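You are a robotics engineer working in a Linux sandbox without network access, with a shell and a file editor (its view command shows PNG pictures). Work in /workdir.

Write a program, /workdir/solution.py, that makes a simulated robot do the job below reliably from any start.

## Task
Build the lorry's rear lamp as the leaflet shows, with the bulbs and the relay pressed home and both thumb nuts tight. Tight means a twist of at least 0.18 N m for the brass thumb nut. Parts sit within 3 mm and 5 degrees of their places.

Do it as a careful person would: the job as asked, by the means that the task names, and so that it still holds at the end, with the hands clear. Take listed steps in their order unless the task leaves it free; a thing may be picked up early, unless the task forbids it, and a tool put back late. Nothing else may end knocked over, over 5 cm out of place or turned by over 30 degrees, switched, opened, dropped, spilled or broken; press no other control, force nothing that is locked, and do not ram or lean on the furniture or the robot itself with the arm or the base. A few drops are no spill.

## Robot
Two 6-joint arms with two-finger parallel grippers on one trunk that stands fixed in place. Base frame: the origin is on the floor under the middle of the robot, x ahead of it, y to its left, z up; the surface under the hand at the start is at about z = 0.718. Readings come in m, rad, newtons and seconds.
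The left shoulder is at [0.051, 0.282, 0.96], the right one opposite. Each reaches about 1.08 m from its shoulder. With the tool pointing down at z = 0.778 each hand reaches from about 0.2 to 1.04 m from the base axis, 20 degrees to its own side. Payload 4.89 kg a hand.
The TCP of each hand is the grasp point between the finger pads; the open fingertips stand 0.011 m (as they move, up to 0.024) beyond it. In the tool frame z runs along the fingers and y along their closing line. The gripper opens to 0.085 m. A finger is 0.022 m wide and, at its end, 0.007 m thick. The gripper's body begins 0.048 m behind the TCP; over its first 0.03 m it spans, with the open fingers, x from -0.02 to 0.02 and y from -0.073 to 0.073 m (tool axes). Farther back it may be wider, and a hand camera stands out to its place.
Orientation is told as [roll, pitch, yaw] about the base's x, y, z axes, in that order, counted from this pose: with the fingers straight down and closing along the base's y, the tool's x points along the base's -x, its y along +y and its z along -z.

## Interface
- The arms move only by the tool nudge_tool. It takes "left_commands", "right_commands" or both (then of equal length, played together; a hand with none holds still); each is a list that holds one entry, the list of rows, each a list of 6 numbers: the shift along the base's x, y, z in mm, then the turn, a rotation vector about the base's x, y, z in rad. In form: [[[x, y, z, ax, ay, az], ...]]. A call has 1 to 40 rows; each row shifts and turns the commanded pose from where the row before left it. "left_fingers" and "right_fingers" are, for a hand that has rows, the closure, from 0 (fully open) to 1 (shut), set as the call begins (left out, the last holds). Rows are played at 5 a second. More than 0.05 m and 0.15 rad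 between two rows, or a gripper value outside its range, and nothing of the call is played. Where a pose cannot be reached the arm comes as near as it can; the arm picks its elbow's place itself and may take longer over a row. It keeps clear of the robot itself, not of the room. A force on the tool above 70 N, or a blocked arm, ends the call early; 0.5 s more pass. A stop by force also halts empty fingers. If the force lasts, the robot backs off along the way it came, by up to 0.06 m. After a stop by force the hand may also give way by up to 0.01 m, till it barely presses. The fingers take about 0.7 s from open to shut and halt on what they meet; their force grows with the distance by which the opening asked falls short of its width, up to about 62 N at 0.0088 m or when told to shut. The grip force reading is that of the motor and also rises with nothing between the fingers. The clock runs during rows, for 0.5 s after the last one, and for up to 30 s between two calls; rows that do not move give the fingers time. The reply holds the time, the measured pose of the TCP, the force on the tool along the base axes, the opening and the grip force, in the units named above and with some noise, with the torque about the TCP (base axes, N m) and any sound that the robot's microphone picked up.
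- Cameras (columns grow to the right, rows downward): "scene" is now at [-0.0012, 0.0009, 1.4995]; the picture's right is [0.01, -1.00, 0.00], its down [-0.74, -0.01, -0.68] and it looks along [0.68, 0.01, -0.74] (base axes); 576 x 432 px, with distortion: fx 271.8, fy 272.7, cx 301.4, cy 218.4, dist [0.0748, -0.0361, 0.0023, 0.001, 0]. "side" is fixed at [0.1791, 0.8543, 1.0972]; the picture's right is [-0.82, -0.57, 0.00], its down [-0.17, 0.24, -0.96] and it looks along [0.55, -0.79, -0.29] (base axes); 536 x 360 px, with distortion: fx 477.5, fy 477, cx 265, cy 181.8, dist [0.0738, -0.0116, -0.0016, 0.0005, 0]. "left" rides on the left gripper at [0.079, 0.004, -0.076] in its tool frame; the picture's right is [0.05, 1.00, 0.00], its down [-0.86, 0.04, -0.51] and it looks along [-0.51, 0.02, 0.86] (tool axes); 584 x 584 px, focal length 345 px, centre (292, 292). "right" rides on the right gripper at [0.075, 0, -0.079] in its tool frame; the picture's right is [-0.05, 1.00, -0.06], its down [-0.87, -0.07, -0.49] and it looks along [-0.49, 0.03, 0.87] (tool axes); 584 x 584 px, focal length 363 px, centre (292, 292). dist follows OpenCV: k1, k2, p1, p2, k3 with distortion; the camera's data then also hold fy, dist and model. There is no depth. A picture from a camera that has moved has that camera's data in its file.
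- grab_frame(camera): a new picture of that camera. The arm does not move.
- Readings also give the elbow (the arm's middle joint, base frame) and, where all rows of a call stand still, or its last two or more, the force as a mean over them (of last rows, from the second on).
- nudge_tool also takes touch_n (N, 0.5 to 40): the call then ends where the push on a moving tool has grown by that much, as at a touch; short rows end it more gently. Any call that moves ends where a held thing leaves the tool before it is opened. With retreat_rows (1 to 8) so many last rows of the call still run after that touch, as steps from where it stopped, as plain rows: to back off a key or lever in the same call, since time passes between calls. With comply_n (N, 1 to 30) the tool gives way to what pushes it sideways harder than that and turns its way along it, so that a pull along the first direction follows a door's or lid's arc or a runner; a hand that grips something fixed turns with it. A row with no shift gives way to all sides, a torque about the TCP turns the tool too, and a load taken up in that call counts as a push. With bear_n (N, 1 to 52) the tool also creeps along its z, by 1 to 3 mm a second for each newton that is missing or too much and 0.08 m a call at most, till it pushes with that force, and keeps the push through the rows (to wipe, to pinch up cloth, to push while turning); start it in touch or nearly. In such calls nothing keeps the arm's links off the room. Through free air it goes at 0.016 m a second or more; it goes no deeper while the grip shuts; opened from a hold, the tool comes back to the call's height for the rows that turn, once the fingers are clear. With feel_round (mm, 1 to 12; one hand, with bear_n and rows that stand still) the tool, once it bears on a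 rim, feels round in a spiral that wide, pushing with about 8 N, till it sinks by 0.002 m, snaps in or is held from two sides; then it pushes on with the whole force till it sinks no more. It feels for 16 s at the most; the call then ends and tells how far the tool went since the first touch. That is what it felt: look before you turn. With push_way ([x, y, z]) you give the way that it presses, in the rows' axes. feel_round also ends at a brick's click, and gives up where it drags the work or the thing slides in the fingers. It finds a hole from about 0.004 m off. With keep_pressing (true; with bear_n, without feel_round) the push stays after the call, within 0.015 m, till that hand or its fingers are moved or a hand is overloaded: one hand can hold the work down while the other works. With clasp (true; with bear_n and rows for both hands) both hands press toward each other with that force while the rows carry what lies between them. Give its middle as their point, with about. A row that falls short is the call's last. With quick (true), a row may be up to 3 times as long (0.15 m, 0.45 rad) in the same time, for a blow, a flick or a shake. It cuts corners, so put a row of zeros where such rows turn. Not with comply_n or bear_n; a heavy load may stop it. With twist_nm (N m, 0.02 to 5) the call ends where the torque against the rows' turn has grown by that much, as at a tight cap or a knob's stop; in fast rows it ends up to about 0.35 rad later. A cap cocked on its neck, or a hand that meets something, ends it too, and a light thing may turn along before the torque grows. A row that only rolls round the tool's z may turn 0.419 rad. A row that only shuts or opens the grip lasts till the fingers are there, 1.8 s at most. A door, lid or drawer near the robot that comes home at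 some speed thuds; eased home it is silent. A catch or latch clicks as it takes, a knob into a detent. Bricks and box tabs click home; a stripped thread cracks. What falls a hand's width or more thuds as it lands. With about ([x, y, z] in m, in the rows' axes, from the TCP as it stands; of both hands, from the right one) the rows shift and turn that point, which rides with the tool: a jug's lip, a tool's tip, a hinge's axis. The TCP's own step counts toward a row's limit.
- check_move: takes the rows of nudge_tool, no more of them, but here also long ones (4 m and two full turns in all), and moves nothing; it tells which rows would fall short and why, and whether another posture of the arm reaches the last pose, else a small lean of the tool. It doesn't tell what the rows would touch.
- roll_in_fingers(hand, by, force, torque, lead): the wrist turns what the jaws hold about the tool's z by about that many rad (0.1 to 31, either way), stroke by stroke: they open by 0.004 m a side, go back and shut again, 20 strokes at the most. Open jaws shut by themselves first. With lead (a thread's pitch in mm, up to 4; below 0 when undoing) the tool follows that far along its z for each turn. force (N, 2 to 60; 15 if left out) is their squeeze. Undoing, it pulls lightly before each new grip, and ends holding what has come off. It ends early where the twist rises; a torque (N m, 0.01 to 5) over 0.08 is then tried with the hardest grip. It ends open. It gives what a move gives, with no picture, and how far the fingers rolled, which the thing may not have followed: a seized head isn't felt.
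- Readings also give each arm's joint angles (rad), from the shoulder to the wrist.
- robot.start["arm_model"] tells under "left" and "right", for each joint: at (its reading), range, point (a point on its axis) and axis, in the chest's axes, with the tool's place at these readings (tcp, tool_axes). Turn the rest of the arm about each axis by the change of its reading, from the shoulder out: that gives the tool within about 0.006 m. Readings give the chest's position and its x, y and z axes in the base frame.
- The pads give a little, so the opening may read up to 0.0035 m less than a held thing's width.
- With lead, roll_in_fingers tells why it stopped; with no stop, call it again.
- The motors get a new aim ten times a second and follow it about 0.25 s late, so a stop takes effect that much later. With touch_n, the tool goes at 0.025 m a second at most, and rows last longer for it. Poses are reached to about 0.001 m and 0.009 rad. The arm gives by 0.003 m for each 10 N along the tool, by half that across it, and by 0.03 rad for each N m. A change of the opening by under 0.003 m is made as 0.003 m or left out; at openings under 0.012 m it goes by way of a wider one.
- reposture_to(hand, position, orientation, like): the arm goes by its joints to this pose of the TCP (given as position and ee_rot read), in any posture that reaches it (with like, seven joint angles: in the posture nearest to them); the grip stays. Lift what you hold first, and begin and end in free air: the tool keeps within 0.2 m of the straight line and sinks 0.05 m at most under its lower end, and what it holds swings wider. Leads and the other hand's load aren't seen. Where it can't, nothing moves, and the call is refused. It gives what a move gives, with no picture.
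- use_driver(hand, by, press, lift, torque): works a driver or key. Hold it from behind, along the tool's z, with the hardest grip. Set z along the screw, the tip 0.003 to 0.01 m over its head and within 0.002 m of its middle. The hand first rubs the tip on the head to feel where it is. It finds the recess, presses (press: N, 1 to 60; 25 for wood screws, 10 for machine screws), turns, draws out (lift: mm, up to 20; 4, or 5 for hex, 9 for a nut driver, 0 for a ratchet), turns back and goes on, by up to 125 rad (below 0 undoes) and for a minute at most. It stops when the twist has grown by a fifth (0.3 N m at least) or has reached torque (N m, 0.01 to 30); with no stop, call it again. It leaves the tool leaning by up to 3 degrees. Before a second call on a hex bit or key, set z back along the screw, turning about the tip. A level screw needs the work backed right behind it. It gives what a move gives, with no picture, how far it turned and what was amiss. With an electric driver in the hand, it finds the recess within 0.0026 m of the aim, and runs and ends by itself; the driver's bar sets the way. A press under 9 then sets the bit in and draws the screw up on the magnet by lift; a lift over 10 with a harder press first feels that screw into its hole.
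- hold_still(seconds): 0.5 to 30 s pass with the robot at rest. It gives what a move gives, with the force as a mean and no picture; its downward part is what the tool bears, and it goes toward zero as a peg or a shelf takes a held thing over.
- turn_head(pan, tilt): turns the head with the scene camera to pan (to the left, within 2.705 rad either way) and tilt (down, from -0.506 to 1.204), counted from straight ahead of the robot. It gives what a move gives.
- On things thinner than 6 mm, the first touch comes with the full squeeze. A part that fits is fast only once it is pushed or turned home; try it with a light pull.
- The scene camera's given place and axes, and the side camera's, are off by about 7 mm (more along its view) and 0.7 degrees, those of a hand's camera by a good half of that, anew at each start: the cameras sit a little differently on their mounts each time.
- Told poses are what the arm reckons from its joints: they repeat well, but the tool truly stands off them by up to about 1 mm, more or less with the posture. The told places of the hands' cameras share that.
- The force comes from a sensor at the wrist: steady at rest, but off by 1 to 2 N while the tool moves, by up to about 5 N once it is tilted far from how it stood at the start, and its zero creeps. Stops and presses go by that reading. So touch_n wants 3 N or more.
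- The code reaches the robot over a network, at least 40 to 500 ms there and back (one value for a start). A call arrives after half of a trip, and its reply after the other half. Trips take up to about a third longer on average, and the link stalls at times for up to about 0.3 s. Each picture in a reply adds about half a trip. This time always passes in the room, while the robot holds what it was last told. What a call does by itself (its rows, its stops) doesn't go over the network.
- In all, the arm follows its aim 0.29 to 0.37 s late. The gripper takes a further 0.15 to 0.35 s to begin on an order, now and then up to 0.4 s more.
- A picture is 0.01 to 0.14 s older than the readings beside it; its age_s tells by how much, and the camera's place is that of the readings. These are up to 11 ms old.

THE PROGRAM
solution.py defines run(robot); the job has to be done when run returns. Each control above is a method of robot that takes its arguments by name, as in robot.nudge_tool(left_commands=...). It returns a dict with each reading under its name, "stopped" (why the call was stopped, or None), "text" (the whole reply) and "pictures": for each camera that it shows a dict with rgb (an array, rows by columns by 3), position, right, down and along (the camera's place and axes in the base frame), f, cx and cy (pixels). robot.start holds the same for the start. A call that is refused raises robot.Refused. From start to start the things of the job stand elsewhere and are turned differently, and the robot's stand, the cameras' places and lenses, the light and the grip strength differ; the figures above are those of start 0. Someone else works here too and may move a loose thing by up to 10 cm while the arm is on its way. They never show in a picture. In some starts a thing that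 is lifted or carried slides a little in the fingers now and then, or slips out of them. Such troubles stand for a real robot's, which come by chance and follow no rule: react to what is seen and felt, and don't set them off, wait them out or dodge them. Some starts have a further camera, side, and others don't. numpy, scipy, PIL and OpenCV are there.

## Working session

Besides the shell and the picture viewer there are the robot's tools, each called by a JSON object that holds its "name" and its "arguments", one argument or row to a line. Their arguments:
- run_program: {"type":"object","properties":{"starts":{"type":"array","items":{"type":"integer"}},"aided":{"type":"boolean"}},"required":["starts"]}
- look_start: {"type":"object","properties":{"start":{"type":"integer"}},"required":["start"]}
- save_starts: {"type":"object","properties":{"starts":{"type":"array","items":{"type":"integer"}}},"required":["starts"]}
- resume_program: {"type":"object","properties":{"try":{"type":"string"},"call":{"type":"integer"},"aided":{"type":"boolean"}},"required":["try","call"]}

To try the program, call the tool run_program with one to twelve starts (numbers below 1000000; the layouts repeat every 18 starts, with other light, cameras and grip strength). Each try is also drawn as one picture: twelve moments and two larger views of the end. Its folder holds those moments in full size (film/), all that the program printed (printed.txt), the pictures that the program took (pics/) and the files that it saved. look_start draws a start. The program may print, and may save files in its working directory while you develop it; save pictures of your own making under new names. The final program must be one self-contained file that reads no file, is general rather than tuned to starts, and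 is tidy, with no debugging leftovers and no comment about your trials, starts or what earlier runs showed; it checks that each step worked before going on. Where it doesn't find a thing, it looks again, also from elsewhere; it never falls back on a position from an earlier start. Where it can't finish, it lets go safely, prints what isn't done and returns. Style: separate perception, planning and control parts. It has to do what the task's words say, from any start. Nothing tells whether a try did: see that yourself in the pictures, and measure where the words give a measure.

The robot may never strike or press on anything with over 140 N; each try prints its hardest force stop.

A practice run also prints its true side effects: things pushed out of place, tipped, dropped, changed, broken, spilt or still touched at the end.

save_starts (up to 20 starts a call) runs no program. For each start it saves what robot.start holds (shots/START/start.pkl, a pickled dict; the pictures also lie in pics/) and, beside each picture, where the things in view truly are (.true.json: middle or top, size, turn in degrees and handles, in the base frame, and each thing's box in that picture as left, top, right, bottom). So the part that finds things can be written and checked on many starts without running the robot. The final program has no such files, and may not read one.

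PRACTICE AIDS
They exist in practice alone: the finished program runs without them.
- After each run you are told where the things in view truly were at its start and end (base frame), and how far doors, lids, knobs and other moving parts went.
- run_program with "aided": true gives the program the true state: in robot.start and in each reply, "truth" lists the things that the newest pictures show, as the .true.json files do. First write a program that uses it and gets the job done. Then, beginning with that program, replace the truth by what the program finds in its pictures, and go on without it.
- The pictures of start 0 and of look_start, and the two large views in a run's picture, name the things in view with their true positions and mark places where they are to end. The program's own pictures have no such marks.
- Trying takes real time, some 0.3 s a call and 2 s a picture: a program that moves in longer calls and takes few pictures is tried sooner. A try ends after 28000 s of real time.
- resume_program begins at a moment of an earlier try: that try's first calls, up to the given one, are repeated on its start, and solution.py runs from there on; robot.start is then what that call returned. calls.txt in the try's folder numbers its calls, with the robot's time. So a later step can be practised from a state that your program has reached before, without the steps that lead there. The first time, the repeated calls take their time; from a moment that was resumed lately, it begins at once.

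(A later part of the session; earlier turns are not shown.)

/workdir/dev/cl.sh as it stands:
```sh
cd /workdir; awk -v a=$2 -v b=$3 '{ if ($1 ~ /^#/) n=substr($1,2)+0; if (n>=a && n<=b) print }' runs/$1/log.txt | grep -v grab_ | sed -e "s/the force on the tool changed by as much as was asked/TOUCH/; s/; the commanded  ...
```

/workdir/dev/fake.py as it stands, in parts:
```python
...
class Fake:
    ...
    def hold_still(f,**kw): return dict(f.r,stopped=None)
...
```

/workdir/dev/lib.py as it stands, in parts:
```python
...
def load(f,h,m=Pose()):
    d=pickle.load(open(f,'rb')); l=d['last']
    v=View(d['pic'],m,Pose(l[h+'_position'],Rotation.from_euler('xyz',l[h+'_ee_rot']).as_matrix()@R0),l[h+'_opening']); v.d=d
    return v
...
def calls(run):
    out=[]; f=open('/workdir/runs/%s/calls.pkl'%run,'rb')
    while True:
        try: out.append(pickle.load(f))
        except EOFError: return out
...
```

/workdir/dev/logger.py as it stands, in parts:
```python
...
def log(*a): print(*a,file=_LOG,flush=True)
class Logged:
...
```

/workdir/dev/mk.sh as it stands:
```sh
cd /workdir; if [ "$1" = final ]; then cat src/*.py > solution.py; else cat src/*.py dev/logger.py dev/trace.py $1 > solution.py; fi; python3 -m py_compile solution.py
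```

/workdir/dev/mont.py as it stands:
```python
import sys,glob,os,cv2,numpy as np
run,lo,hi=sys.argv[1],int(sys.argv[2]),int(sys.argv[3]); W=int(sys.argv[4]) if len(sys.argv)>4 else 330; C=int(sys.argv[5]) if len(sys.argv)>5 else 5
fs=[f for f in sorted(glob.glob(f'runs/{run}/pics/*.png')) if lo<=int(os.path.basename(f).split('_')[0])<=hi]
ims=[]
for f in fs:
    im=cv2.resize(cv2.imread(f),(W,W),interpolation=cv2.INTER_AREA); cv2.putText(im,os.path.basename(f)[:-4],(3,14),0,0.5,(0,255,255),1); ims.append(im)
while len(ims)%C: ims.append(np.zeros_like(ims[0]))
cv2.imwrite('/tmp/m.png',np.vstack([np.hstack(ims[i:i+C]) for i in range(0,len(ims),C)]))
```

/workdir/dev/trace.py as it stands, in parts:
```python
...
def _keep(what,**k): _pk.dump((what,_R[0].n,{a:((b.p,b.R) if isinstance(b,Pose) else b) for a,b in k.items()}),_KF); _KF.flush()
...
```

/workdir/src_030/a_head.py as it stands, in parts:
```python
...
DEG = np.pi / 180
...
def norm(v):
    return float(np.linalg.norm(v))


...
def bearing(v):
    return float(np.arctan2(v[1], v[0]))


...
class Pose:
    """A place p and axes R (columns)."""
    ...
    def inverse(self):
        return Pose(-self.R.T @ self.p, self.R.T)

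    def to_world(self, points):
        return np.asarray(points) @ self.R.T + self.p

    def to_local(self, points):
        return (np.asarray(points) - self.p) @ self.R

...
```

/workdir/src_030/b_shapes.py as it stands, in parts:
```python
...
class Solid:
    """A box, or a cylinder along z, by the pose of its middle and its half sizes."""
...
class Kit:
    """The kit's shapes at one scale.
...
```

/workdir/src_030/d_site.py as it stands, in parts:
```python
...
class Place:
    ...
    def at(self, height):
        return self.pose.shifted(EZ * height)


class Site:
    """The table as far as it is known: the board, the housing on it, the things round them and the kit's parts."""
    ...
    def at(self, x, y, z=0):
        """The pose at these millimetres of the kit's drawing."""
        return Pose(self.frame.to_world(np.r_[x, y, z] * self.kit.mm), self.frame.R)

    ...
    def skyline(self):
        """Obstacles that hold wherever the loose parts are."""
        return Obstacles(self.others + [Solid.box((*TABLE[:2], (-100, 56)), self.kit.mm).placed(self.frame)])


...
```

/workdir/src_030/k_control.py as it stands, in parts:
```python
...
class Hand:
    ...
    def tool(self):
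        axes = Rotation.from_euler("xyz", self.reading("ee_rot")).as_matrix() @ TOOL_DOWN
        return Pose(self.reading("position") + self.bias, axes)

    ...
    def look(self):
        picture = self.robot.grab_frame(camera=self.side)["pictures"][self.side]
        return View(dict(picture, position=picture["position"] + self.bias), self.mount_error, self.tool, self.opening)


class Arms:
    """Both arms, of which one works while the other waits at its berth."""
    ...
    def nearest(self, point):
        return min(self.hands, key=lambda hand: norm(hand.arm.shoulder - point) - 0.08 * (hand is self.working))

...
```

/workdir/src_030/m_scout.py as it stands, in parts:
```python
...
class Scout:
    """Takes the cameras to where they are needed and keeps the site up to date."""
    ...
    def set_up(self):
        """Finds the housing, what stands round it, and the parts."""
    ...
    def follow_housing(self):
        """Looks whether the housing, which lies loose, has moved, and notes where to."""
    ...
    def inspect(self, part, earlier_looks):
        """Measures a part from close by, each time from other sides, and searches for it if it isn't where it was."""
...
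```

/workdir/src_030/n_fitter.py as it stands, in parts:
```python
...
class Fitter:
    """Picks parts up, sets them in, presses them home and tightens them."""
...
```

```bash
cd /workdir && sh dev/cl.sh 028_start61 432 520 200 | grep -v -E '^(HOUSING|EXAMINE|SEEN)' | sed -e 's/ t[0-9]* p/ p/' | cut -c1-170; echo; cat dev/e33.py; cat dev/base.py; python3 - <<'E'
exec(open('/workdir/dev/lib.py').read())
C=calls('028_start61')
for t in C[442][2].get('truth') or [x for c in C[436:446] for x in (c[2].get('truth') or [])][:14]:
    if 'bezel' in t['name'] or 'red' in t['name']: print(t)
E
```

```text
#432 {quick: True, f: 0.0} 9rows r p[846.7 -15.5 787.1] r[ 0.1 -0.2 78.5] F[-0.8 -0.1 1.2] T[ 0.04 -0.09 0.01] op85.2 g0
#434 {touch_n: 5} 8rows r p[846.5 -15.6 751.7] r[ 0.2 -0.2 78.5] F[-0.7 0.1 1. ] T[ 0.01 -0.09 -0.02] op85.2 g0
#435 {f: 0.224} 2rows r p[846.5 -15.5 752. ] r[ 0.2 -0.2 78.5] F[-0.8 0. 1.1] T[ 0. -0.11 -0.04] op70.3 g28
#436 1rows r p[846.5 -15.5 752. ] r[ 0.2 -0.2 78.5] F[-1. 0.3 1. ] T[-0.03 -0.14 -0.02] op70.3 g28
#437 {f: 0.342} 2rows r p[846.5 -15.5 752.1] r[ 0.2 -0.2 78.5] F[-0.9 0.3 1.3] T[-0.03 -0.12 0. ] op70.3 g54
#438 1rows r p[846.5 -15.5 752.1] r[ 0.2 -0.2 78.5] F[-1. 0. 1.5] T[ 0.01 -0.15 -0.01] op70.3 g55
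#439 13rows r p[716.4 0.9 828.4] r[ 0.5 -0.3 57.8] F[-0.9 0.4 0. ] T[-0.02 -0.15 0. ] op70.1 g52
INHAND #440 at[ 0.3 23.9 77.6] t0 err[ 0.3 -0.3 1.4] T1
#441 {touch_n: 5} 2rows r p[716.6 0.8 819.9] r[ 0.5 -0.3 57.8] F[-0.6 0.5 -0.3] T[-0.04 -0.11 0.01] op70.1 g52
#442 {touch_n: 5} 1rows r p[716.8 0.9 818.4] r[ 0.5 -0.3 57.8] F[-1.4 0.6 -0.5] T[-0.05 -0.22 0.01] op70.1 g52
#443 {touch_n: 10} 40rows r p[714.7 1.3 814.1] r[ 0.5 -0.4 57.4] F[-0.6 0.6 -0.4] T[-0.07 -0.07 0. ] op70.1 g52
#444 {touch_n: 10} 40rows r p[716.9 0.8 810.9] r[ 0.4 -0.2 57.8] F[-1.9 -0.3 1.6] T[-0.07 -0.07 -0.16] op70.1 g53
#445 {touch_n: 10} 39rows r p[716.3 1.7 806.9] r[ 0.5 -0.6 57.5] F[ 2.4 -0.2 1.5] T[ 0.15 -0.2 -0.23] op70.1 g52
#446 {touch_n: 5} 7rows r p[716.7 1.1 806.2] r[ 0.4 -0.4 57.4] F[ 0.1 -0.4 0.6] T[ 0.01 -0.14 -0.16] op70.1 g52 @ 3 : TOUCH
#447 {touch_n: 5} 27rows r p[716.5 1. 806.1] r[ 0.4 -0.6 57.2] F[1.6 0.3 0.5] T[-0.01 -0.15 -0.22] op70.1 g52 @ 3 : TOUCH
LOWER #447 [-0.2 -0.2 45.3]
#448 {touch_n: 7} 5rows r p[715.5 1.8 827.9] r[ 0.2 -0.3 58.3] F[-0.5 0.1 -1. ] T[ 0.03 -0.14 0. ] op70.1 g52
DRAW #448 True
!! set_down Mishap it would not go in #448
LETGO #448
#449 12rows r p[844.6 -2.1 786.9] r[ 0. 0.3 58.8] F[-1.3 1. -0.3] T[-0.12 -0.18 -0.01] op70.1 g52
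#450 {touch_n: 5} 17rows r p[844.8 -2.4 752.4] r[-0.1 0.6 58.8] F[-1. 0.3 1.3] T[-0.13 -0.13 0. ] op70.1 g52 @ 15 : TOUCH
#451 {f: 0.032} 2rows r p[844.9 -2.6 752.5] r[ 0.2 0.1 58.8] F[-1.4 0.1 0.7] T[-0.01 -0.19 0. ] op82.1 g0
#452 1rows r p[844.8 -2.5 752.5] r[ 0.2 0.1 58.8] F[-1.1 -0.1 0.7] T[ 0.02 -0.14 0.01] op82.1 g0
#453 5rows r p[844.4 -2.6 789.5] r[ 0.2 0.1 58.8] F[-1.3 0.6 0.5] T[-0.06 -0.19 -0.02] op82.1 g0
#454 {quick: True, f: 0.0} 9rows r p[699.5 2.2 933.4] r[-0.1 -0.3 -0.1] F[-1.4 0.6 0.1] T[-0.06 -0.19 -0.03] op85.2 g0
#456 {quick: True, f: 0.0} 5rows r p[796.3 2. 934.7] r[ 0.3 -20.2 -5.2] F[-2. 0.5 0.8] T[-0.03 -0.23 -0.06] op85.2 g0
#458 {quick: True, f: 0.0} 9rows r p[837. 29.1 927.4] r[-4.8 -6.8 65.2] F[-1.8 0.9 1.2] T[-0.1 -0.25 -0.02] op85.2 g0
PLAN bezel L c1.1 tilt10/10 w71 op85/85 seat
#460 {quick: True} 17rows r p[ 449. -499.3 999.6] r[ 0.3 -0.5 -0.1] F[-1.1 0.4 0.8] T[-0.02 -0.16 -0.01] op85.2 g0
#461 {quick: True, f: 0.0} 20rows l p[842.9 -8.2 787. ] r[ 0.1 -9.3 -57.7] F[-0.4 0.1 0.1] T[-0.02 -0.02 0.03] op85.2 g0
#462 2rows l p[843. -8. 787.2] r[ -0.1 -9.8 -58.2] F[-0.7 -0.1 -0.1] T[ 0.01 -0.05 0.03] op85.2 g0
#463 2rows l p[842.8 -6.9 787.4] r[ -0.6 -9.5 -57.6] F[-0.5 -0.1 -0.4] T[ 0. -0.05 0.01] op85.2 g0
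#464 2rows l p[843. -8.2 788.2] r[ -0.1 -9.8 -57.7] F[-0.9 -0.1 -0.7] T[ 0.01 -0.11 0.03] op85.2 g0
#466 {touch_n: 5} 8rows l p[842.7 -8.2 752.5] r[ -0.1 -9.7 -57.7] F[-0.6 0.2 0.6] T[-0.02 -0.05 0.02] op85.2 g0
#467 {f: 0.224} 2rows l p[842.7 -8.2 752.5] r[ -0.1 -9.7 -57.7] F[-0.8 0.1 0.4] T[-0.02 -0.09 0.02] op70.3 g28
#468 1rows l p[842.7 -8.3 752.5] r[ -0.1 -9.7 -57.7] F[-0.6 0.2 0.3] T[ 0.02 -0.06 0.05] op70.3 g28
#469 {f: 0.342} 2rows l p[842.7 -8.2 752.6] r[ -0.3 -10.1 -57.6] F[-0.7 0. 0.8] T[ 0.07 -0.1 0.04] op70.3 g55
#470 1rows l p[842.7 -8.1 752.6] r[ -0.3 -10.1 -57.6] F[-0.8 0. 0.7] T[-0.01 -0.09 0.03] op70.3 g54
#471 13rows l p[714.5 -4.1 829.2] r[ -0.1 -10.6 -61.6] F[-0.6 0. -0.9] T[ 0.01 -0.05 0.04] op70.3 g55
INHAND #472 at[ 0. 23.9 77.8] t0 err[ 0.3 -0. 1.6] T0
#473 {touch_n: 5} 2rows l p[714.6 -4.4 821.1] r[ -0.1 -10.6 -61.6] F[-0.4 0.2 -1.4] T[-0.04 -0.03 0.03] op70.3 g55
#474 {touch_n: 5} 1rows l p[714.6 -4.3 819.5] r[ -0.1 -10.6 -61.6] F[-0.7 0.1 -1.2] T[-0.03 -0.06 0.03] op70.3 g55
#475 {touch_n: 10} 40rows l p[713.3 -3.7 814.8] r[ -0.1 -10.6 -61.7] F[-0.8 0.4 -1.3] T[-0.06 -0.08 0.02] op70.3 g55
#476 {touch_n: 10} 40rows l p[715. -4. 810.9] r[ -0.2 -10.6 -61.2] F[-0.6 0.2 -1.6] T[-0.05 -0.06 0.03] op70.3 g55
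#477 {touch_n: 10} 39rows l p[713.4 -3.2 807.2] r[ -0.3 -10.6 -61.7] F[-0.6 -0.3 -1.9] T[ 0.03 -0.05 0.04] op70.3 g55
#478 {touch_n: 5} 7rows l p[714.3 -3.3 788.6] r[ -0.3 -10.6 -61.7] F[-0.4 -0.2 -1.5] T[ 0.01 -0.04 0.04] op70.3 g54
#479 {touch_n: 10} 40rows l p[712.7 -2.6 784.7] r[ 0. -10.6 -61.8] F[ 1.8 -0.2 -0.8] T[ 0.04 -0.08 0.04] op70.3 g55
#480 {touch_n: 10} 40rows l p[714.1 -3.3 780.4] r[ -0.4 -10.7 -60.9] F[-0.9 -0.3 -1. ] T[-0.07 -0.07 0. ] op70.3 g55
#481 {touch_n: 10} 39rows l p[713.6 -2.3 777.3] r[ -0.3 -10.7 -61.2] F[-0.2 -2.5 0.7] T[-0.05 -0.09 0.27] op70.3 g54
#482 {touch_n: 5} 12rows l p[713.8 -2.3 776.6] r[ -0.2 -10.6 -61. ] F[ 0.2 -0.5 -1.1] T[ 0.02 -0.01 0.06] op70.3 g54 @ 3 : TOUCH
LOWER #482 [-1.   1.9 15.2]
#483 1rows l p[713.4 -2.3 777.1] r[ -0.2 -10.7 -61.2] F[-0.4 0.1 -1.5] T[-0.01 -0.09 0.2 ] op70.3 g54
#484 {f: 0.0} 2rows l p[713.4 -2.3 777. ] r[ -0.2 -10.7 -61.7] F[-0.7 -0.1 -0.3] T[ 0.01 -0.07 0.03] op85.2 g0
#485 1rows l p[713.4 -2.3 777.1] r[ -0.2 -10.7 -61.7] F[-0.5 -0.2 0. ] T[ 0.04 -0.05 0.02] op85.2 g0
#486 4rows l p[713.2 -2.2 812.1] r[ -0.2 -10.7 -61.7] F[-1.2 0.3 0. ] T[-0.03 -0.13 0.03] op85.2 g0
#488 {quick: True, f: 0.0} 10rows l p[683.7 -15.1 926.4] r[ 0. 0.1 -0.4] F[ 0.2 -0.3 -0.1] T[0.05 0.06 0. ] op85.2 g0
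#490 {quick: True, f: 0.0} 9rows l p[690.3 -58.2 932.3] r[ 0.1 -19.9 54.7] F[-0.8 -0.1 0.7] T[-0.02 -0.01 -0.05] op85.2 g0
#492 {quick: True, f: 0.0} 10rows l p[745. -22.1 926.7] r[ -0.2 0. -15.3] F[-0.4 -0.5 0. ] T[ 0.06 -0.04 0.02] op85.2 g0
PLAN bezel L c1.2 tilt4/0 w71 op85/85 seat
#494 {quick: True, f: 0.0} 9rows l p[714.5 -4.3 818.7] r[ -1.3 -4.3 -62.9] F[-0.3 0. 0.5] T[ 0. -0.02 0.04] op85.2 g0
#495 2rows l p[715.6 -4.9 817.9] r[ -1.5 -3.8 -62.5] F[-0.1 -0.4 0. ] T[0.06 0.02 0.02] op85.2 g0
#496 2rows l p[715.6 -4.8 817.9] r[ -1.5 -3.8 -62.5] F[-0.3 -0.1 -0.2] T[ 0.01 -0.01 0.02] op85.2 g0
#497 2rows l p[715.6 -4.3 818.4] r[ -1.3 -4.3 -62.5] F[ 0.1 -0.5 -0.1] T[0.07 0.04 0.01] op85.2 g0
#499 {touch_n: 5} 10rows l p[713.9 -5.6 770.7] r[ -1.3 -4.3 -62.6] F[-0.2 0.1 0.5] T[-0.01 0. 0.02] op85.2 g0
#500 2rows l p[713.8 -4.5 770.9] r[ -1.3 -4.3 -62.5] F[ 0. -0.2 0. ] T[0.01 0.02 0.02] op85.2 g0
#501 2rows l p[715. -4.5 770.8] r[ -1.3 -4.3 -62.5] F[ 0.6 -0.3 -0.7] T[0.01 0.1 0.02] op85.2 g0
#502 2rows l p[714. -5.5 770.8] r[ -1.8 -4.1 -62.5] F[ 0. -0.2 -0.3] T[0.01 0.02 0.01] op85.2 g0
#503 {f: 0.224} 2rows l p[714. -5.4 770.8] r[ -1.8 -4. -62.5] F[-0.4 0. -0.2] T[ 0.03 -0.03 0.07] op70.3 g27
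#504 1rows l p[714. -5.4 770.8] r[ -1.8 -4.1 -62.5] F[-0.3 -0.1 0. ] T[ 0.02 -0.03 0.06] op70.3 g27
#505 {f: 0.342} 2rows l p[714.1 -5.4 770.8] r[ -1.6 -3.8 -62.4] F[-0.2 -0.1 -0.1] T[ 0.06 -0.01 0.04] op70.3 g55
#506 1rows l p[714.1 -5.4 770.8] r[ -1.6 -3.8 -62.4] F[-0.3 0.2 0. ] T[-0.03 -0.02 0.04] op70.3 g55
#507 {touch_n: 7} 12rows l p[715.1 -6.2 827.2] r[ -0.3 0.5 -62.1] F[-0.8 -0.2 -2.5] T[ 0.05 -0.11 -0.02] op70.3 g55
DRAW #507 True
#508 4rows l p[715.1 -6.1 826.7] r[ -0.3 0.5 -62.1] F[-0.4 -0.1 -1.9] T[ 0.03 -0.02 0.02] op70.3 g55
INHAND #509 at[ 0.5 23.7 77.3] t0 err[ 0.1 -0.4 0.2] T1
#510 {touch_n: 5} 2rows l p[715.3 -6.1 819. ] r[ -0.3 0.5 -62.1] F[-0.1 0.5 -1. ] T[-0.06 0.03 0.01] op70.3 g55
#511 {touch_n: 5} 1rows l p[715.4 -6. 817.2] r[ -0.3 0.5 -62.1] F[-0.7 0.6 -1.5] T[-0.07 -0.06 0. ] op70.3 g55
#512 {touch_n: 10} 40rows l p[713.3 -5.7 813.4] r[ -0.3 0.7 -62.2] F[ 0. 0.1 -1.9] T[-0.02 0.01 0.02] op70.3 g55
#513 {touch_n: 10} 40rows l p[715.9 -6.4 808.5] r[ -0.3 0.6 -61.3] F[-0.6 -0.3 -1.2] T[ 0.04 -0.08 0.01] op70.3 g55
#514 {touch_n: 10} 39rows l p[714.7 -4.7 805.3] r[ -0.3 0.4 -61.6] F[ 0. 0.2 -1. ] T[-0.11 -0.08 0.06] op70.3 g55
#515 {touch_n: 5} 7rows l p[715.1 -5.3 793.9] r[ -0.3 0.5 -61.6] F[-0.4 -0.3 1. ] T[ 0.03 -0.08 0.1 ] op70.1 g55 @ 7 : TOUCH
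#516 {touch_n: 5} 22rows l p[715.1 -5.3 793.9] r[ -0.2 0.5 -61.6] F[-0.1 -0.5 0.6] T[ 0.06 -0.02 0.07] op70.1 g54 @ 4 : TOUCH
LOWER #516 [-0.4  0.8 34.5]
#517 1rows l p[715.1 -5.2 794.2] r[ -0.2 0.6 -61.7] F[-0.1 0. -1.4] T[ 0.06 -0.03 0.03] op70.1 g54
#518 {f: 0.0} 2rows l p[715.1 -5.3 794.3] r[ -0.2 0.6 -61.7] F[-0.3 -0.5 -0.1] T[ 0.09 -0.03 0.01] op85.2 g0
#519 1rows l p[715.1 -5.3 794.3] r[ -0.2 0.6 -61.7] F[-0.3 -0.5 0.1] T[ 0.07 -0.02 0.02] op85.2 g0
#520 4rows l p[714.7 -5.3 829.5] r[ -0.2 0.6 -61.7] F[ 0.6 -0.3 -0.1] T[0.04 0.11 0. ] op85.2 g0


def _truth(hand,tag,names=('bezel','housing')):
    T=_R[0].grab_frame(camera=hand.side)['truth']
    o=[]
    for t in T:
        if any(n in t['name'] for n in names): o.append('%s%s y%s t%s z%s'%(t['name'].split()[-1][:3],[round(1000*x) for x in t['centre']],t['yaw'],t['tilt'],[round(1000*x) for x in t['foot_top_z']]))
    log('T',tag,(hand.tool.p*1000).round(1),'F',hand.force,'M',hand.reading('wrist_torque'),' '.join(o))
def wig(tool, depth, secs, amp=1.0):
    seconds = np.arange(1, int(secs*5)) / 5
    fade = np.clip(np.minimum(seconds, seconds[-1] - seconds), 0, 1)*amp
    x, y, yaw = fade * np.sin(2 * np.pi * seconds / np.array([[1.7], [2.3], [3.1]]))
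    shifts = np.column_stack([1.5 * MM * x, 1.5 * MM * y, -depth * seconds / seconds[-1]])
    return [tool.shifted(shift).turned(turn(EZ * swivel * 0.7 * DEG)) for shift, swivel in zip(shifts, yaw)]
def run(robot):
    _R[0]=r=Logged(robot)
    st=dict(robot.start)
    st['pictures']={'right':r.grab_frame(camera='right')['pictures']['right']}
    hand=Hand(r,'right',st); z0=0.760; home=hand.aim; W=0.0700; along=heading(88*DEG)
    def state():
        T=r.grab_frame(camera='right')['truth']; b=[t for t in T if 'bezel' in t['name']][0]; L=[t for t in T if 'red' in t['name']][0]
        return b,L
    def tag(s):
        b,L=state(); return '%s%.0f/%.1f'%('!' if s else '',(b['centre'][2]-0.751)*1000,(np.ptp(b['foot_top_z'])-0.0098)/0.315/DEG)
    rng=np.random.default_rng(3); rel=home.p-state()[0]['centre']; R0=home.R
    def hyaw():
        T=r.grab_frame(camera='right')['truth']; a,w=[np.array([t for t in T if c in t['name']][0]['centre']) for c in ('amber','white')]
        return bearing(a-w)
    for trial in range(18):
        v='EFG'[trial%3]
        if trial%3==0: off=np.r_[heading(trial/3*1.05)*1.1*MM]
        sq=W-0.004 if v=='E' else W-0.014
        if trial:
            b,L=state(); grip=Pose(np.array(b['centre'])+rel,turn(EZ*(hyaw()-87.6*DEG))@R0)
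            hand.move([grip],0.005); hand.settle(); hand.set_fingers(W-0.014)
            home=Pose(np.r_[grip.p[:2],home.p[2]],grip.R); hand.move([home],0.003,rest=1)
            if state()[0]['centre'][2]<0.8: log('R lost'); return
        hand.move([home,home.shifted(along*0.013)],0.01,rest=1); hand.shift(-EZ*0.025,stride=0.002,touch_n=12)
        hand.set_fingers(W+0.008); hand.set_fingers(sq); g=float(hand.reading('gripper_force'))
        hand.move([home.shifted(along*0.013),home],0.01,rest=1); hand.settle()
        b,L=state(); err=flat(np.array(L['centre'])-b['centre']); z0=hand.tool.p[2]-(b['centre'][2]-0.751)
        aim=home.shifted(err+off)
        def to(h): return Pose(np.r_[aim.p[:2],z0+h*MM],aim.R)
        hand.move([to(60)],0.005); hand.settle(); o=[tag(0)]
        s=hand.move([to(57)],0.003,touch_n=5)
        if v!='F': s=s or hand.follow(wiggle(hand.aim,0.01),touch_n=10); o.append(tag(s))
        if not s: s=hand.move([to(-8 if v=='G' else 28)],0.003,touch_n=5); o.append(tag(s))
        hand.set_fingers(0.085)
        log('R',v,'g%.0f'%g,(off*1000).round(1),' '.join(o),'yaw',b['yaw'],'released',tag(0),hand.heard)
import numpy as np, cv2, pickle, time
from scipy.spatial.transform import Rotation as Rot
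np.set_printoptions(precision=4,suppress=True,linewidth=200)
R0=np.diag([-1.,1.,-1.])
def rz(a): return Rot.from_rotvec([0,0,a]).as_matrix()
def ry(a): return Rot.from_rotvec([0,a,0]).as_matrix()
def rx(a): return Rot.from_rotvec([a,0,0]).as_matrix()
D=np.radians
Z=np.array([0,0,1.])
class Rig:
    def __init__(s,robot):
        s.robot=robot; s.last=robot.start; s.n=0
        s.cam={}
        if 'left_position' not in s.last: s.last=robot.hold_still(seconds=0.5)
        for h in ('left','right'):
            pic=robot.start['pictures'].get(h) or robot.grab_frame(camera=h)['pictures'][h]
            p,R=s.pose(h)
            s.cam[h]=(R.T@(pic['position']-p),R.T@np.array([pic['right'],pic['down'],pic['along']]).T)
    def pose(s,h):
        return np.array(s.last[h+'_position']),Rot.from_euler('xyz',s.last[h+'_ee_rot']).as_matrix()@R0
    def nudge(s,h,rows,grip=None,**kw):
        kw[h+'_commands']=[[[float(v) for v in r] for r in rows]]
        if grip is not None: kw[h+'_fingers']=float(np.clip(1-grip/0.085,0,1))
        s.last=s.robot.nudge_tool(**kw)
        if s.last['stopped']: print('  stopped:',s.last['stopped'])
        return s.last
    def say(s,h,tag=''):
        r=s.last
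        known=('left','right','chest','head','time','stopped','text','pictures','truth')
        print(tag,'t',r['time'],'p',r[h+'_position'],'rot',r[h+'_ee_rot'],'F',r[h+'_wrist_force'],'T',r[h+'_wrist_torque'],'op',r[h+'_opening'],r[h+'_gripper_force'],{k:v for k,v in r.items() if not k.startswith(known)} or '')
    def grip(s,h,w,n=5):
        return s.nudge(h,[[0]*6]*n,w)
    def move(s,h,p,R=None,grip=None,step=0.04,astep=0.14,rest=2,**kw):
        p0,Rc=s.pose(h)
        if R is None: R=Rc
        d=np.array(p)-p0; w=Rot.from_matrix(R@Rc.T).as_rotvec()
        n=int(max(1,np.ceil(np.linalg.norm(d)/step),np.ceil(np.linalg.norm(w)/astep)))
        rows=[list(d*1000/n)+list(w/n)]*n+[[0]*6]*rest
        while rows:
            r=s.nudge(h,rows[:40],grip,**kw); rows=rows[40:]
            if r['stopped']: break
        return r
    def look_pose(s,h,target,dist,R,pix=(0,-0.15)):
        t,C=s.cam[h]
        d=R@C@np.array([pix[0],pix[1],1.]); d/=np.linalg.norm(d)
        return np.array(target)-d*dist-R@t
    def snap(s,h,name=None):
        r=s.robot.grab_frame(camera=h); pic=r['pictures'][h]
        if name:
            pickle.dump(dict(pic=pic,cam=s.cam.get(h),truth=r.get('truth'),last={k:v for k,v in s.last.items() if k not in('pictures',)}),open(name+'.pkl','wb'))
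        return r
def things(r,name): return [t for t in r['truth'] if name in t['name']]
{'name': 'red lamp lens', 'centre': [0.715, -0.001, 0.77], 'size': [0.062, 0.062, 0.055], 'yaw': -78.0, 'tilt': 0, 'foot_top_z': [0.742, 0.797]}
{'name': 'chrome lamp bezel', 'centre': [0.714, -0.002, 0.807], 'size': [0.316, 0.071, 0.01], 'yaw': 91.0, 'tilt': 1, 'foot_top_z': [0.801, 0.814]}
```

{"name": "save_starts", "arguments": {
  "starts": [213,216,218]
}}

```text
shots/213: start.pkl, pics/000_scene.true.json, pics/000_right.true.json, pics/000_left.true.json, pics/000_side.true.json
shots/216: start.pkl, pics/000_scene.true.json, pics/000_right.true.json, pics/000_left.true.json, pics/000_side.true.json
shots/218: start.pkl, pics/000_scene.true.json, pics/000_right.true.json, pics/000_left.true.json, pics/000_side.true.json
```

```bash
cd /workdir && cat dev/fake.py | head -60; ls runs/030_start216/pics | head -14 | tr '\n' ' '; cat runs/030_start216/pics/598_right.json | head -c 700
```

```text
# dry run of solution.py with an ideal kinematic robot, stale pictures and stubbed perception (catches crashes only)
import sys,os,pickle,json,numpy as np
from scipy.spatial.transform import Rotation as Rt
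s=int(sys.argv[1]); chaos=float(sys.argv[2]) if len(sys.argv)>2 else 0; st=pickle.load(open(f'/workdir/shots/{s}/start.pkl','rb')); rng=np.random.default_rng(s)
truth=list({(t['name'],tuple(t['centre'])):t for c in ('scene','left','right') for t in json.load(open(f'/workdir/shots/{s}/pics/000_{c}.true.json'))['things']}.values())
class Fake:
    class Refused(Exception): pass
    def __init__(f): f.start=dict(st,truth=truth); f.r={k:v for k,v in st.items() if k not in('pictures','arm_model')}; f.pics=0
    def nudge_tool(f,**kw):
        stop=None; fr=sys._getframe(); names=[]
        while fr: names.append(fr.f_code.co_name); fr=fr.f_back
        for h in ('left','right'):
            if h+'_commands' in kw:
                rows=np.array(kw[h+'_commands'][0]); k=3 if kw.get('quick') else 1
                assert len(rows)<=40 and np.linalg.norm(rows[:,:3],axis=1).max()<=50*k and np.linalg.norm(rows[:,3:],axis=1).max()<=.15*k,rows
                R=Rt.from_euler('xyz',f.r[h+'_ee_rot']); d=rows[:,:3].sum(0)/1000
                for r in rows: R=Rt.from_rotvec(r[3:])*R
                if kw.get('touch_n') and ('touch_down' in names or 'feel_top' in names): d[2]+=(0.008 if 'touch_down' in names else .006)+0.015*(rng.random()<chaos*3); stop='touch'
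                f.r[h+'_ee_rot']=list(R.as_euler('xyz')); f.r[h+'_position']=list(np.array(f.r[h+'_position'])+d); f.r['time']+=len(rows)*.2+.8
                if h+'_fingers' in kw:
                    grip='take' in names and 'set_fingers' in names
                    f.r[h+'_opening']=.085*(1-kw[h+'_fingers'])+0.005*grip; f.r[h+'_gripper_force']=20*grip
                elif rng.random()<chaos: f.r[h+'_gripper_force']=0
        return dict(f.r,stopped=stop,heard='snap' if rng.random()<.3 else None)
    def hold_still(f,**kw): return dict(f.r,stopped=None)
    def turn_head(f,**kw): return dict(f.r,stopped=None)
    def roll_in_fingers(f,**kw): return dict(f.r,stopped='the twist at the wrist rose to the torque asked for' if rng.random()<.5 else None,**{'fingers rolled':20})
    def grab_frame(f,camera): f.pics+=1; return dict(pictures={camera:st['pictures'][camera]},truth=truth)
os.makedirs('/tmp/fk%d'%s,exist_ok=True); os.chdir('/tmp/fk%d'%s); g={}
src=open('/workdir/solution.py').read(); stub='''
_h=[t for t in TRUTH if 'housing' in t['name']][0]; _sc=_h['size'][0]/0.33; _S=Pose(np.r_[_h['centre'][:2],_h['foot_top_z'][0]+0.015*_sc],turn(EZ*_h['yaw']*DEG))
def calibrate(views,guess): return Pose(),_S,_sc,np.ones(len(views))
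def find_parts(site,parts,*a,**k):
    for p,t in zip(parts,sorted([t for t in TRUTH if parts[0].kind.name in t['name']],key=lambda t:t['name'])):
        p.pose=p.kind.resting(turn(EZ*t['yaw']*DEG)@turn(EY*p.kind.tilts[0]*DEG),site.floor(np.array(t['centre']))+EZ*0.01*(p.kind.name=='bezel'))
def examine(site,part,views): return part.pose if RNG.random()>CHAOS else None
def _ok(f,r): return lambda *a:(f(*a),r(*a))[1]
seen_at=_ok(seen_at,lambda *a:RNG.random()>CHAOS); housing_near=_ok(housing_near,lambda site,*a:site.housing.shifted(RNG.normal(0,.0003,3)*(1,1,0)))
'''
i=src.find('\nimport pickle as _pk'); i=len(src) if i<0 else i
g.update(TRUTH=truth,RNG=rng,CHAOS=chaos); exec(compile(src[:i],'/workdir/solution.py','exec'),g); exec(stub,g); exec(src[i:],g); r=Fake(); g['run'](r); print('time',r.r['time'],'pics',r.pics)
000_left.json 000_left.png 000_right.json 000_right.png 000_scene.json 000_scene.png 000_side.json 000_side.png 003_scene.json 003_scene.png 005_right.json 005_right.png 008_right.json 008_right.png {"position": [0.6017, 0.0172, 0.9798], "right": [-0.0193, 0.9989, -0.0442], "down": [0.6994, 0.0451, 0.7133], "along": [0.7146, -0.0172, -0.6994], "f": 398.6, "cx": 292.0, "cy": 292.0, "age_s": 0.03}
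```

```bash
cd /workdir && cat > dev/state.py <<'E'
# replays a run's saved pictures through set_up and writes dev/st_<start>.py (calibration literal for resumed experiments)
import sys,json
exec(open('/workdir/dev/lib.py').read())
run=sys.argv[1]; s=int(run.split('start')[1]); st=pickle.load(open(f'/workdir/shots/{s}/start.pkl','rb'))
files=[f for f in sorted(glob.glob(f'/workdir/runs/{run}/pics/*.png')) if not os.path.basename(f).startswith('000')]
def pic(f):
    d=json.load(open(f[:-3]+'json')); d={k:(np.array(v) if isinstance(v,list) else v) for k,v in d.items()}; d['rgb']=cv2.imread(f)[:,:,::-1]; return d
class Replay:
    def __init__(f): f.start=st; f.r={k:v for k,v in st.items() if k not in('pictures','arm_model')}; f.i=0
    def nudge_tool(f,**kw):
        for h in ('left','right'):
            if h+'_commands' in kw:
                rows=np.array(kw[h+'_commands'][0]); R=Rotation.from_euler('xyz',f.r[h+'_ee_rot'])
                for r in rows: R=Rotation.from_rotvec(r[3:])*R
                f.r[h+'_ee_rot']=list(R.as_euler('xyz')); f.r[h+'_position']=list(np.array(f.r[h+'_position'])+rows[:,:3].sum(0)/1000)
        return dict(f.r,stopped=None)
    def grab_frame(f,camera):
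        fn=files[f.i]; f.i+=1; assert camera in fn,(camera,fn); return dict(pictures={camera:pic(fn)})
r=Replay(); arms=Arms(r); sc=Scout(r,arms); Scout.take_stock=lambda *a:None; site=sc.set_up()
P=lambda p:(p.p.tolist(),p.R.tolist())
def plain(x): return {k:plain(v) for k,v in x.items()} if isinstance(x,dict) else np.array(x).tolist()
S=dict(frame=P(site.frame),scale=float(site.kit.scale),leaflet=(P(site.leaflet.pose),site.leaflet.half.tolist()),model=plain(st['arm_model']),
       hands={h.side:(P(h.mount_error),h.bias.tolist()) for h in arms.hands})
open(f'/workdir/dev/st_{s}.py','w').write('\nSTATE=%r\n'%S); print(site.frame.p,bearing(site.frame.x)/DEG,site.kit.scale,[h.bias*1000 for h in arms.hands])
E
cat > dev/bench.py <<'E'

def bench(robot, done=('reflector','bulb','lens')):
    _R[0]=r=Logged(robot)
    st=dict(r.hold_still(seconds=0.5)); st['arm_model']=STATE['model']
    st['pictures']={h:r.grab_frame(camera=h)['pictures'][h] for h in ('left','right')}
    r.start=st; arms=Arms(r); scout=Scout(r,arms)
    for h in arms.hands:
        m,b=STATE['hands'][h.side]; h.mount_error=Pose(*m); h.bias=np.array(b); h.aim=h.tool
    site=scout.site=_SITE[0]=Site(Pose(*STATE['frame']),Kit(STATE['scale'])); site.leaflet=Solid(Pose(*STATE['leaflet'][0]),STATE['leaflet'][1])
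    _keep('site',frame=site.frame,scale=site.kit.scale,**{h.side:h.mount_error for h in arms.hands},bias={h.side:h.bias for h in arms.hands})
    arms.skyline=site.skyline(); arms.working=max(arms.hands,key=lambda h:norm(h.tool.p-h.arm.berth.p))
    for kind,seats in site.seats.items():
        if kind.name in done:
            for p,seat in zip([p for p in site.parts if p.kind is kind],seats): p.pose,p.seated=seat.at(seat.home),True
    return r,arms,scout,site,Fitter(arms,scout)
def tr(hand,tag='',names=('bezel','lens')):
    T=_R[0].grab_frame(camera=hand.side)['truth']; site=_SITE[0]; o=[]; z0=site.frame.p[2]
    for t in T:
        if any(n in t['name'] for n in names):
            o.append('%s%s y%s t%s z%s'%(t['name'][:3],np.round(site.housing.to_local(np.array(t['centre']))*1000).astype(int).tolist(),t['yaw'],t['tilt'],[round(1000*(x-z0)) for x in t['foot_top_z']]))
    log('T',_n(),tag,' '.join(o))
    return T
E
(python3 dev/state.py 030_start216 & python3 dev/state.py 030_start213; wait; python3 dev/state.py 030_start218)
for s in 212 214 215 217 218 219 220 221 222 223; do echo -n "$s: "; awk '{d=$2-p; p=$2; if (d>8.3 && d<9 && $4=="nudge_tool") n++; else { if (n>=2) printf "%d(%d) ", $1-n,n; n=0}}' runs/030_start$s/calls.txt; echo; done
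```

```text
[ 0.73 -0.01  0.74] -94.48757067628763 0.9833162428942597 [array([-0.12, -0.14, -0.12]), array([0., 0., 0.])]
[0.74 0.01 0.74] -84.96180183957942 0.9452797556274255 [array([ 0.11, -0.37, -0.26]), array([0., 0., 0.])]
[ 0.78 -0.06  0.74] -92.48497446892027 0.9903014695233311 [array([-0.53, -0.51, -0.01]), array([0., 0., 0.])]
212: 380(3) 384(3) 
214: 361(3) 365(3) 
215: 398(3) 402(3) 
217: 373(3) 
218: 520(3) 524(3) 
219: 
220: 387(3) 
221: 399(3) 
222: 373(3) 
223: 377(3) 381(3) 
```

```bash
cd /workdir && cat > dev/e40.py <<'E'

def run(robot):
    r,arms,scout,site,fitter=bench(robot); kit=site.kit
    hand=arms.working; tr(hand,'start')
    scout.follow_housing(); tr(hand)
    bz=site.parts[0]; seat=site.seats[kit.bezel][0]; bz.pose=seat.at(0.01)
    scout.inspect(bz,0); L=site.housing.inverse()@bz.pose; log('BZ',L.p/kit.mm,Rotation.from_matrix(L.R).as_euler('xyz')/DEG)
    for x in (-146.5,146.5):
        p=site.housing.to_world(np.array([x,24,25])*kit.mm); hand=arms.nearest(p)
        scout.look(hand,p,0.15,0,(0,-35),-0.3); scout.look(hand,p,0.15,0,(0,28),-0.05)
    tr(hand)
E
sh dev/mk.sh "dev/st_216.py dev/bench.py dev/e40.py"
```

```text
(no output)
```

{"name": "resume_program", "arguments": {
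  "try": "030_start216",
  "call": 447,
  "aided": true
}}

```text
start 216: the program ran to its end; ended at 803 s after 21 calls; force stops 0; side effects: none; picture: runs/032_start216/film.png
truly, at the start (base frame, m): lamp reflector middle [0.588, 0.426, 0.73], turned -58.0 degrees; amber lamp lens middle [0.709, -0.231, 0.753], turned 52.0 degrees; lamp reflector middle [0.616, 0.201, 0.736], turned -85.0 degrees; red lamp lens middle [0.826, -0.382, 0.749], turned 133.0 degrees; lamp reflector middle [0.844, 0.259, 0.739], turned -158.0 degrees; white lamp lens middle [0.535, -0.123, 0.745], turned 85.0 degrees; chrome lamp bezel middle [0.885, 0.019, 0.741], turned -85.0 degrees; lamp bulb middle [0.739, 0.274, 0.737], turned 150.0 degrees; lamp bulb middle [0.919, 0.302, 0.728], turned -42.0 degrees; lamp bulb middle [0.548, 0.291, 0.728], turned -22.0 degrees; brass thumb nut middle [0.6, 0.041, 0.725], turned -36.0 degrees; brass thumb nut middle [0.831, -0.253, 0.734], turned 45.0 degrees; flasher relay middle [0.957, -0.391, 0.731], turned -53.0 degrees; rear lamp housing middle [0.737, 0.006, 0.747], turned -85.0 degrees; lamp kit board middle [0.788, 0.01, 0.73], turned -85.0 degrees
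truly, at the end (base frame, m): lamp reflector middle [0.754, 0.084, 0.754], turned -74.0 degrees; amber lamp lens middle [0.753, 0.085, 0.768], turned 84.0 degrees; lamp reflector middle [0.766, -0.068, 0.754], turned -135.0 degrees; red lamp lens middle [0.759, 0.009, 0.768], turned 139.0 degrees; lamp reflector middle [0.76, 0.008, 0.754], turned 134.0 degrees; white lamp lens middle [0.765, -0.067, 0.768], turned 135.0 degrees; chrome lamp bezel middle [0.759, 0.009, 0.761], turned -86.0 degrees; lamp bulb middle [0.76, 0.008, 0.764], turned 165.0 degrees; lamp bulb middle [0.767, -0.068, 0.764], turned 130.0 degrees; lamp bulb middle [0.754, 0.083, 0.764], turned -115.0 degrees; brass thumb nut middle [0.6, 0.041, 0.725], turned -36.0 degrees; brass thumb nut middle [0.831, -0.253, 0.734], turned 45.0 degrees; flasher relay middle [0.957, -0.391, 0.731], turned -53.0 degrees; rear lamp housing middle [0.738, 0.006, 0.747], turned -85.0 degrees; lamp kit board middle [0.788, 0.01, 0.73], turned -85.0 degrees; lamp leaflet middle [1.055, 0.009, 0.851], turned -82.0 degrees
```

{"name": "resume_program", "arguments": {
  "try": "030_start216",
  "call": 548,
  "aided": true
}}

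```text
start 216: the program ran to its end; ended at 1064 s after 22 calls; force stops 0; side effects: none; picture: runs/033_start216/film.png
truly, at the start (base frame, m): lamp reflector middle [0.588, 0.426, 0.73], turned -58.0 degrees; amber lamp lens middle [0.709, -0.231, 0.753], turned 52.0 degrees; lamp reflector middle [0.616, 0.201, 0.736], turned -85.0 degrees; red lamp lens middle [0.826, -0.382, 0.749], turned 133.0 degrees; lamp reflector middle [0.844, 0.259, 0.739], turned -158.0 degrees; white lamp lens middle [0.535, -0.123, 0.745], turned 85.0 degrees; chrome lamp bezel middle [0.885, 0.019, 0.741], turned -85.0 degrees; lamp bulb middle [0.739, 0.274, 0.737], turned 150.0 degrees; lamp bulb middle [0.919, 0.302, 0.728], turned -42.0 degrees; lamp bulb middle [0.548, 0.291, 0.728], turned -22.0 degrees; brass thumb nut middle [0.6, 0.041, 0.725], turned -36.0 degrees; brass thumb nut middle [0.831, -0.253, 0.734], turned 45.0 degrees; flasher relay middle [0.957, -0.391, 0.731], turned -53.0 degrees; rear lamp housing middle [0.737, 0.006, 0.747], turned -85.0 degrees; lamp kit board middle [0.788, 0.01, 0.73], turned -85.0 degrees
truly, at the end (base frame, m): amber lamp lens middle [0.753, 0.085, 0.768], turned 72.0 degrees; red lamp lens middle [0.759, 0.009, 0.768], turned 139.0 degrees; white lamp lens middle [0.767, -0.066, 0.768], turned 140.0 degrees; chrome lamp bezel middle [0.759, 0.009, 0.751], turned -85.0 degrees; brass thumb nut middle [0.6, 0.041, 0.725], turned -36.0 degrees; brass thumb nut middle [0.831, -0.253, 0.734], turned 45.0 degrees; flasher relay middle [0.957, -0.391, 0.731], turned -53.0 degrees; lamp kit board middle [0.788, 0.01, 0.73], turned -85.0 degrees; rear lamp housing middle [0.737, 0.006, 0.747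], turned -85.0 degrees; lamp leaflet middle [1.055, 0.009, 0.851], turned -82.0 degrees; teal bike shorts middle [0.799, -0.562, 0.751], its own corners (two of the hem, then the upper outer ends) [[0.751, -0.556, 0.719], [0.767, -0.673, 0.719], [0.877, -0.678, 0.723], [0.889, -0.526, 0.721]], the middle of its top edge [0.827, -0.637, 0.719], 19% lying open
```

```bash
cd /workdir; for r in $(ls runs | tail -2); do echo $r; grep -v '^ *#' runs/$r/log.txt; ls runs/$r/pics | grep png | tr '\n' ' '; done
```

```text
032_start216
T #4 start amb[-78, 22, 27] y84.0 t0 z[1, 54] red[-2, 22, 27] y139.0 t0 z[1, 54] whi[74, 21, 27] y135.0 t0 z[1, 54] chr[-2, 22, 20] y-86.0 t5 z[3, 37]
HOUSING #6 [-0.2  0.6] -0.12 s0.68 [-0.9  0.5]
T #7  amb[-78, 22, 27] y84.0 t0 z[1, 54] red[-2, 21, 27] y139.0 t0 z[1, 54] whi[74, 21, 27] y135.0 t0 z[1, 54] chr[-2, 21, 20] y-86.0 t5 z[3, 37]
EXAMINE #11 bezel at[-1. 23.4 20.2] t4 err[ 0.6 -1. -0.9] T5 s0.38
BZ [-0.53 22.95 15.25] [ 1.55 -4.18 -0.61]
T #21  amb[-78, 22, 27] y84.0 t0 z[1, 54] red[-2, 21, 27] y139.0 t0 z[1, 54] whi[74, 21, 27] y135.0 t0 z[1, 54] chr[-2, 21, 20] y-86.0 t5 z[3, 37]
495_left.png 497_left.png 498_right.png 499_left.png 501_left.png 502_left.png 504_left.png 506_left.png 508_left.png 510_left.png 513_right.png 515_right.png 516_right.png 033_start216
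T #4 start amb[-78, 22, 27] y72.0 t0 z[1, 54] red[-2, 22, 27] y139.0 t0 z[1, 54] whi[73, 23, 27] y140.0 t0 z[1, 54] chr[-2, 22, 10] y-85.0 t0 z[5, 14]
HOUSING #6 [-0.9  0.4] -0.20 s0.68 [-1.  -0.6]
T #7  amb[-77, 22, 27] y72.0 t0 z[1, 54] red[-1, 21, 27] y139.0 t0 z[1, 54] whi[74, 23, 27] y140.0 t0 z[1, 54] chr[-1, 21, 10] y-85.0 t0 z[5, 14]
EXAMINE #11 bezel at[-1.6 23.8 9. ] t0 err[ 0.9 -0.4 -1.5] T0 s0.38
BZ [-0.79 23.44  4.  ] [-0.    0.    0.18]
T #22  amb[-77, 22, 27] y72.0 t0 z[1, 54] red[-1, 21, 27] y139.0 t0 z[1, 54] whi[74, 23, 27] y140.0 t0 z[1, 54] chr[-1, 21, 10] y-85.0 t0 z[5, 14]
603_right.png 605_left.png 606_right.png 607_right.png 609_right.png 610_right.png 612_right.png 614_right.png 617_left.png 619_left.png 622_right.png 624_right.png 625_right.png 
```

```bash
cd /workdir && python3 - <<'E'
import cv2,numpy as np
fs=['032_start216/pics/508_left','032_start216/pics/510_left','032_start216/pics/513_right','032_start216/pics/515_right','033_start216/pics/603_right','033_start216/pics/606_right']
ims=[cv2.imread(f'runs/{f}.png') for f in fs]
for f,i in zip(fs,ims): cv2.putText(i,f,(3,14),0,.5,(0,255,255),1)
cv2.imwrite('/tmp/m.png',np.vstack([np.hstack(ims[:3]),np.hstack(ims[3:])]))
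E
tail -25 runs/033_start216/calls.txt | head -8; sed -n '540,549p' runs/033_start216/calls.txt | tr '\n' ' '
```

```text
546 1025.1 s grab_frame
547 1027.8 s nudge_tool
548 1027.8 s grab_frame
549 1029.0 s hold_still
550 1029.0 s grab_frame
551 1029.1 s grab_frame
552 1029.3 s grab_frame
553 1031.4 s nudge_tool
540 1019.0 s nudge_tool 541 1020.4 s nudge_tool 542 1020.5 s grab_frame 543 1023.0 s nudge_tool 544 1023.0 s grab_frame 545 1025.0 s nudge_tool 546 1025.1 s grab_frame 547 1027.8 s nudge_tool 548 1027.8 s grab_frame 549 1029.0 s hold_still 
```

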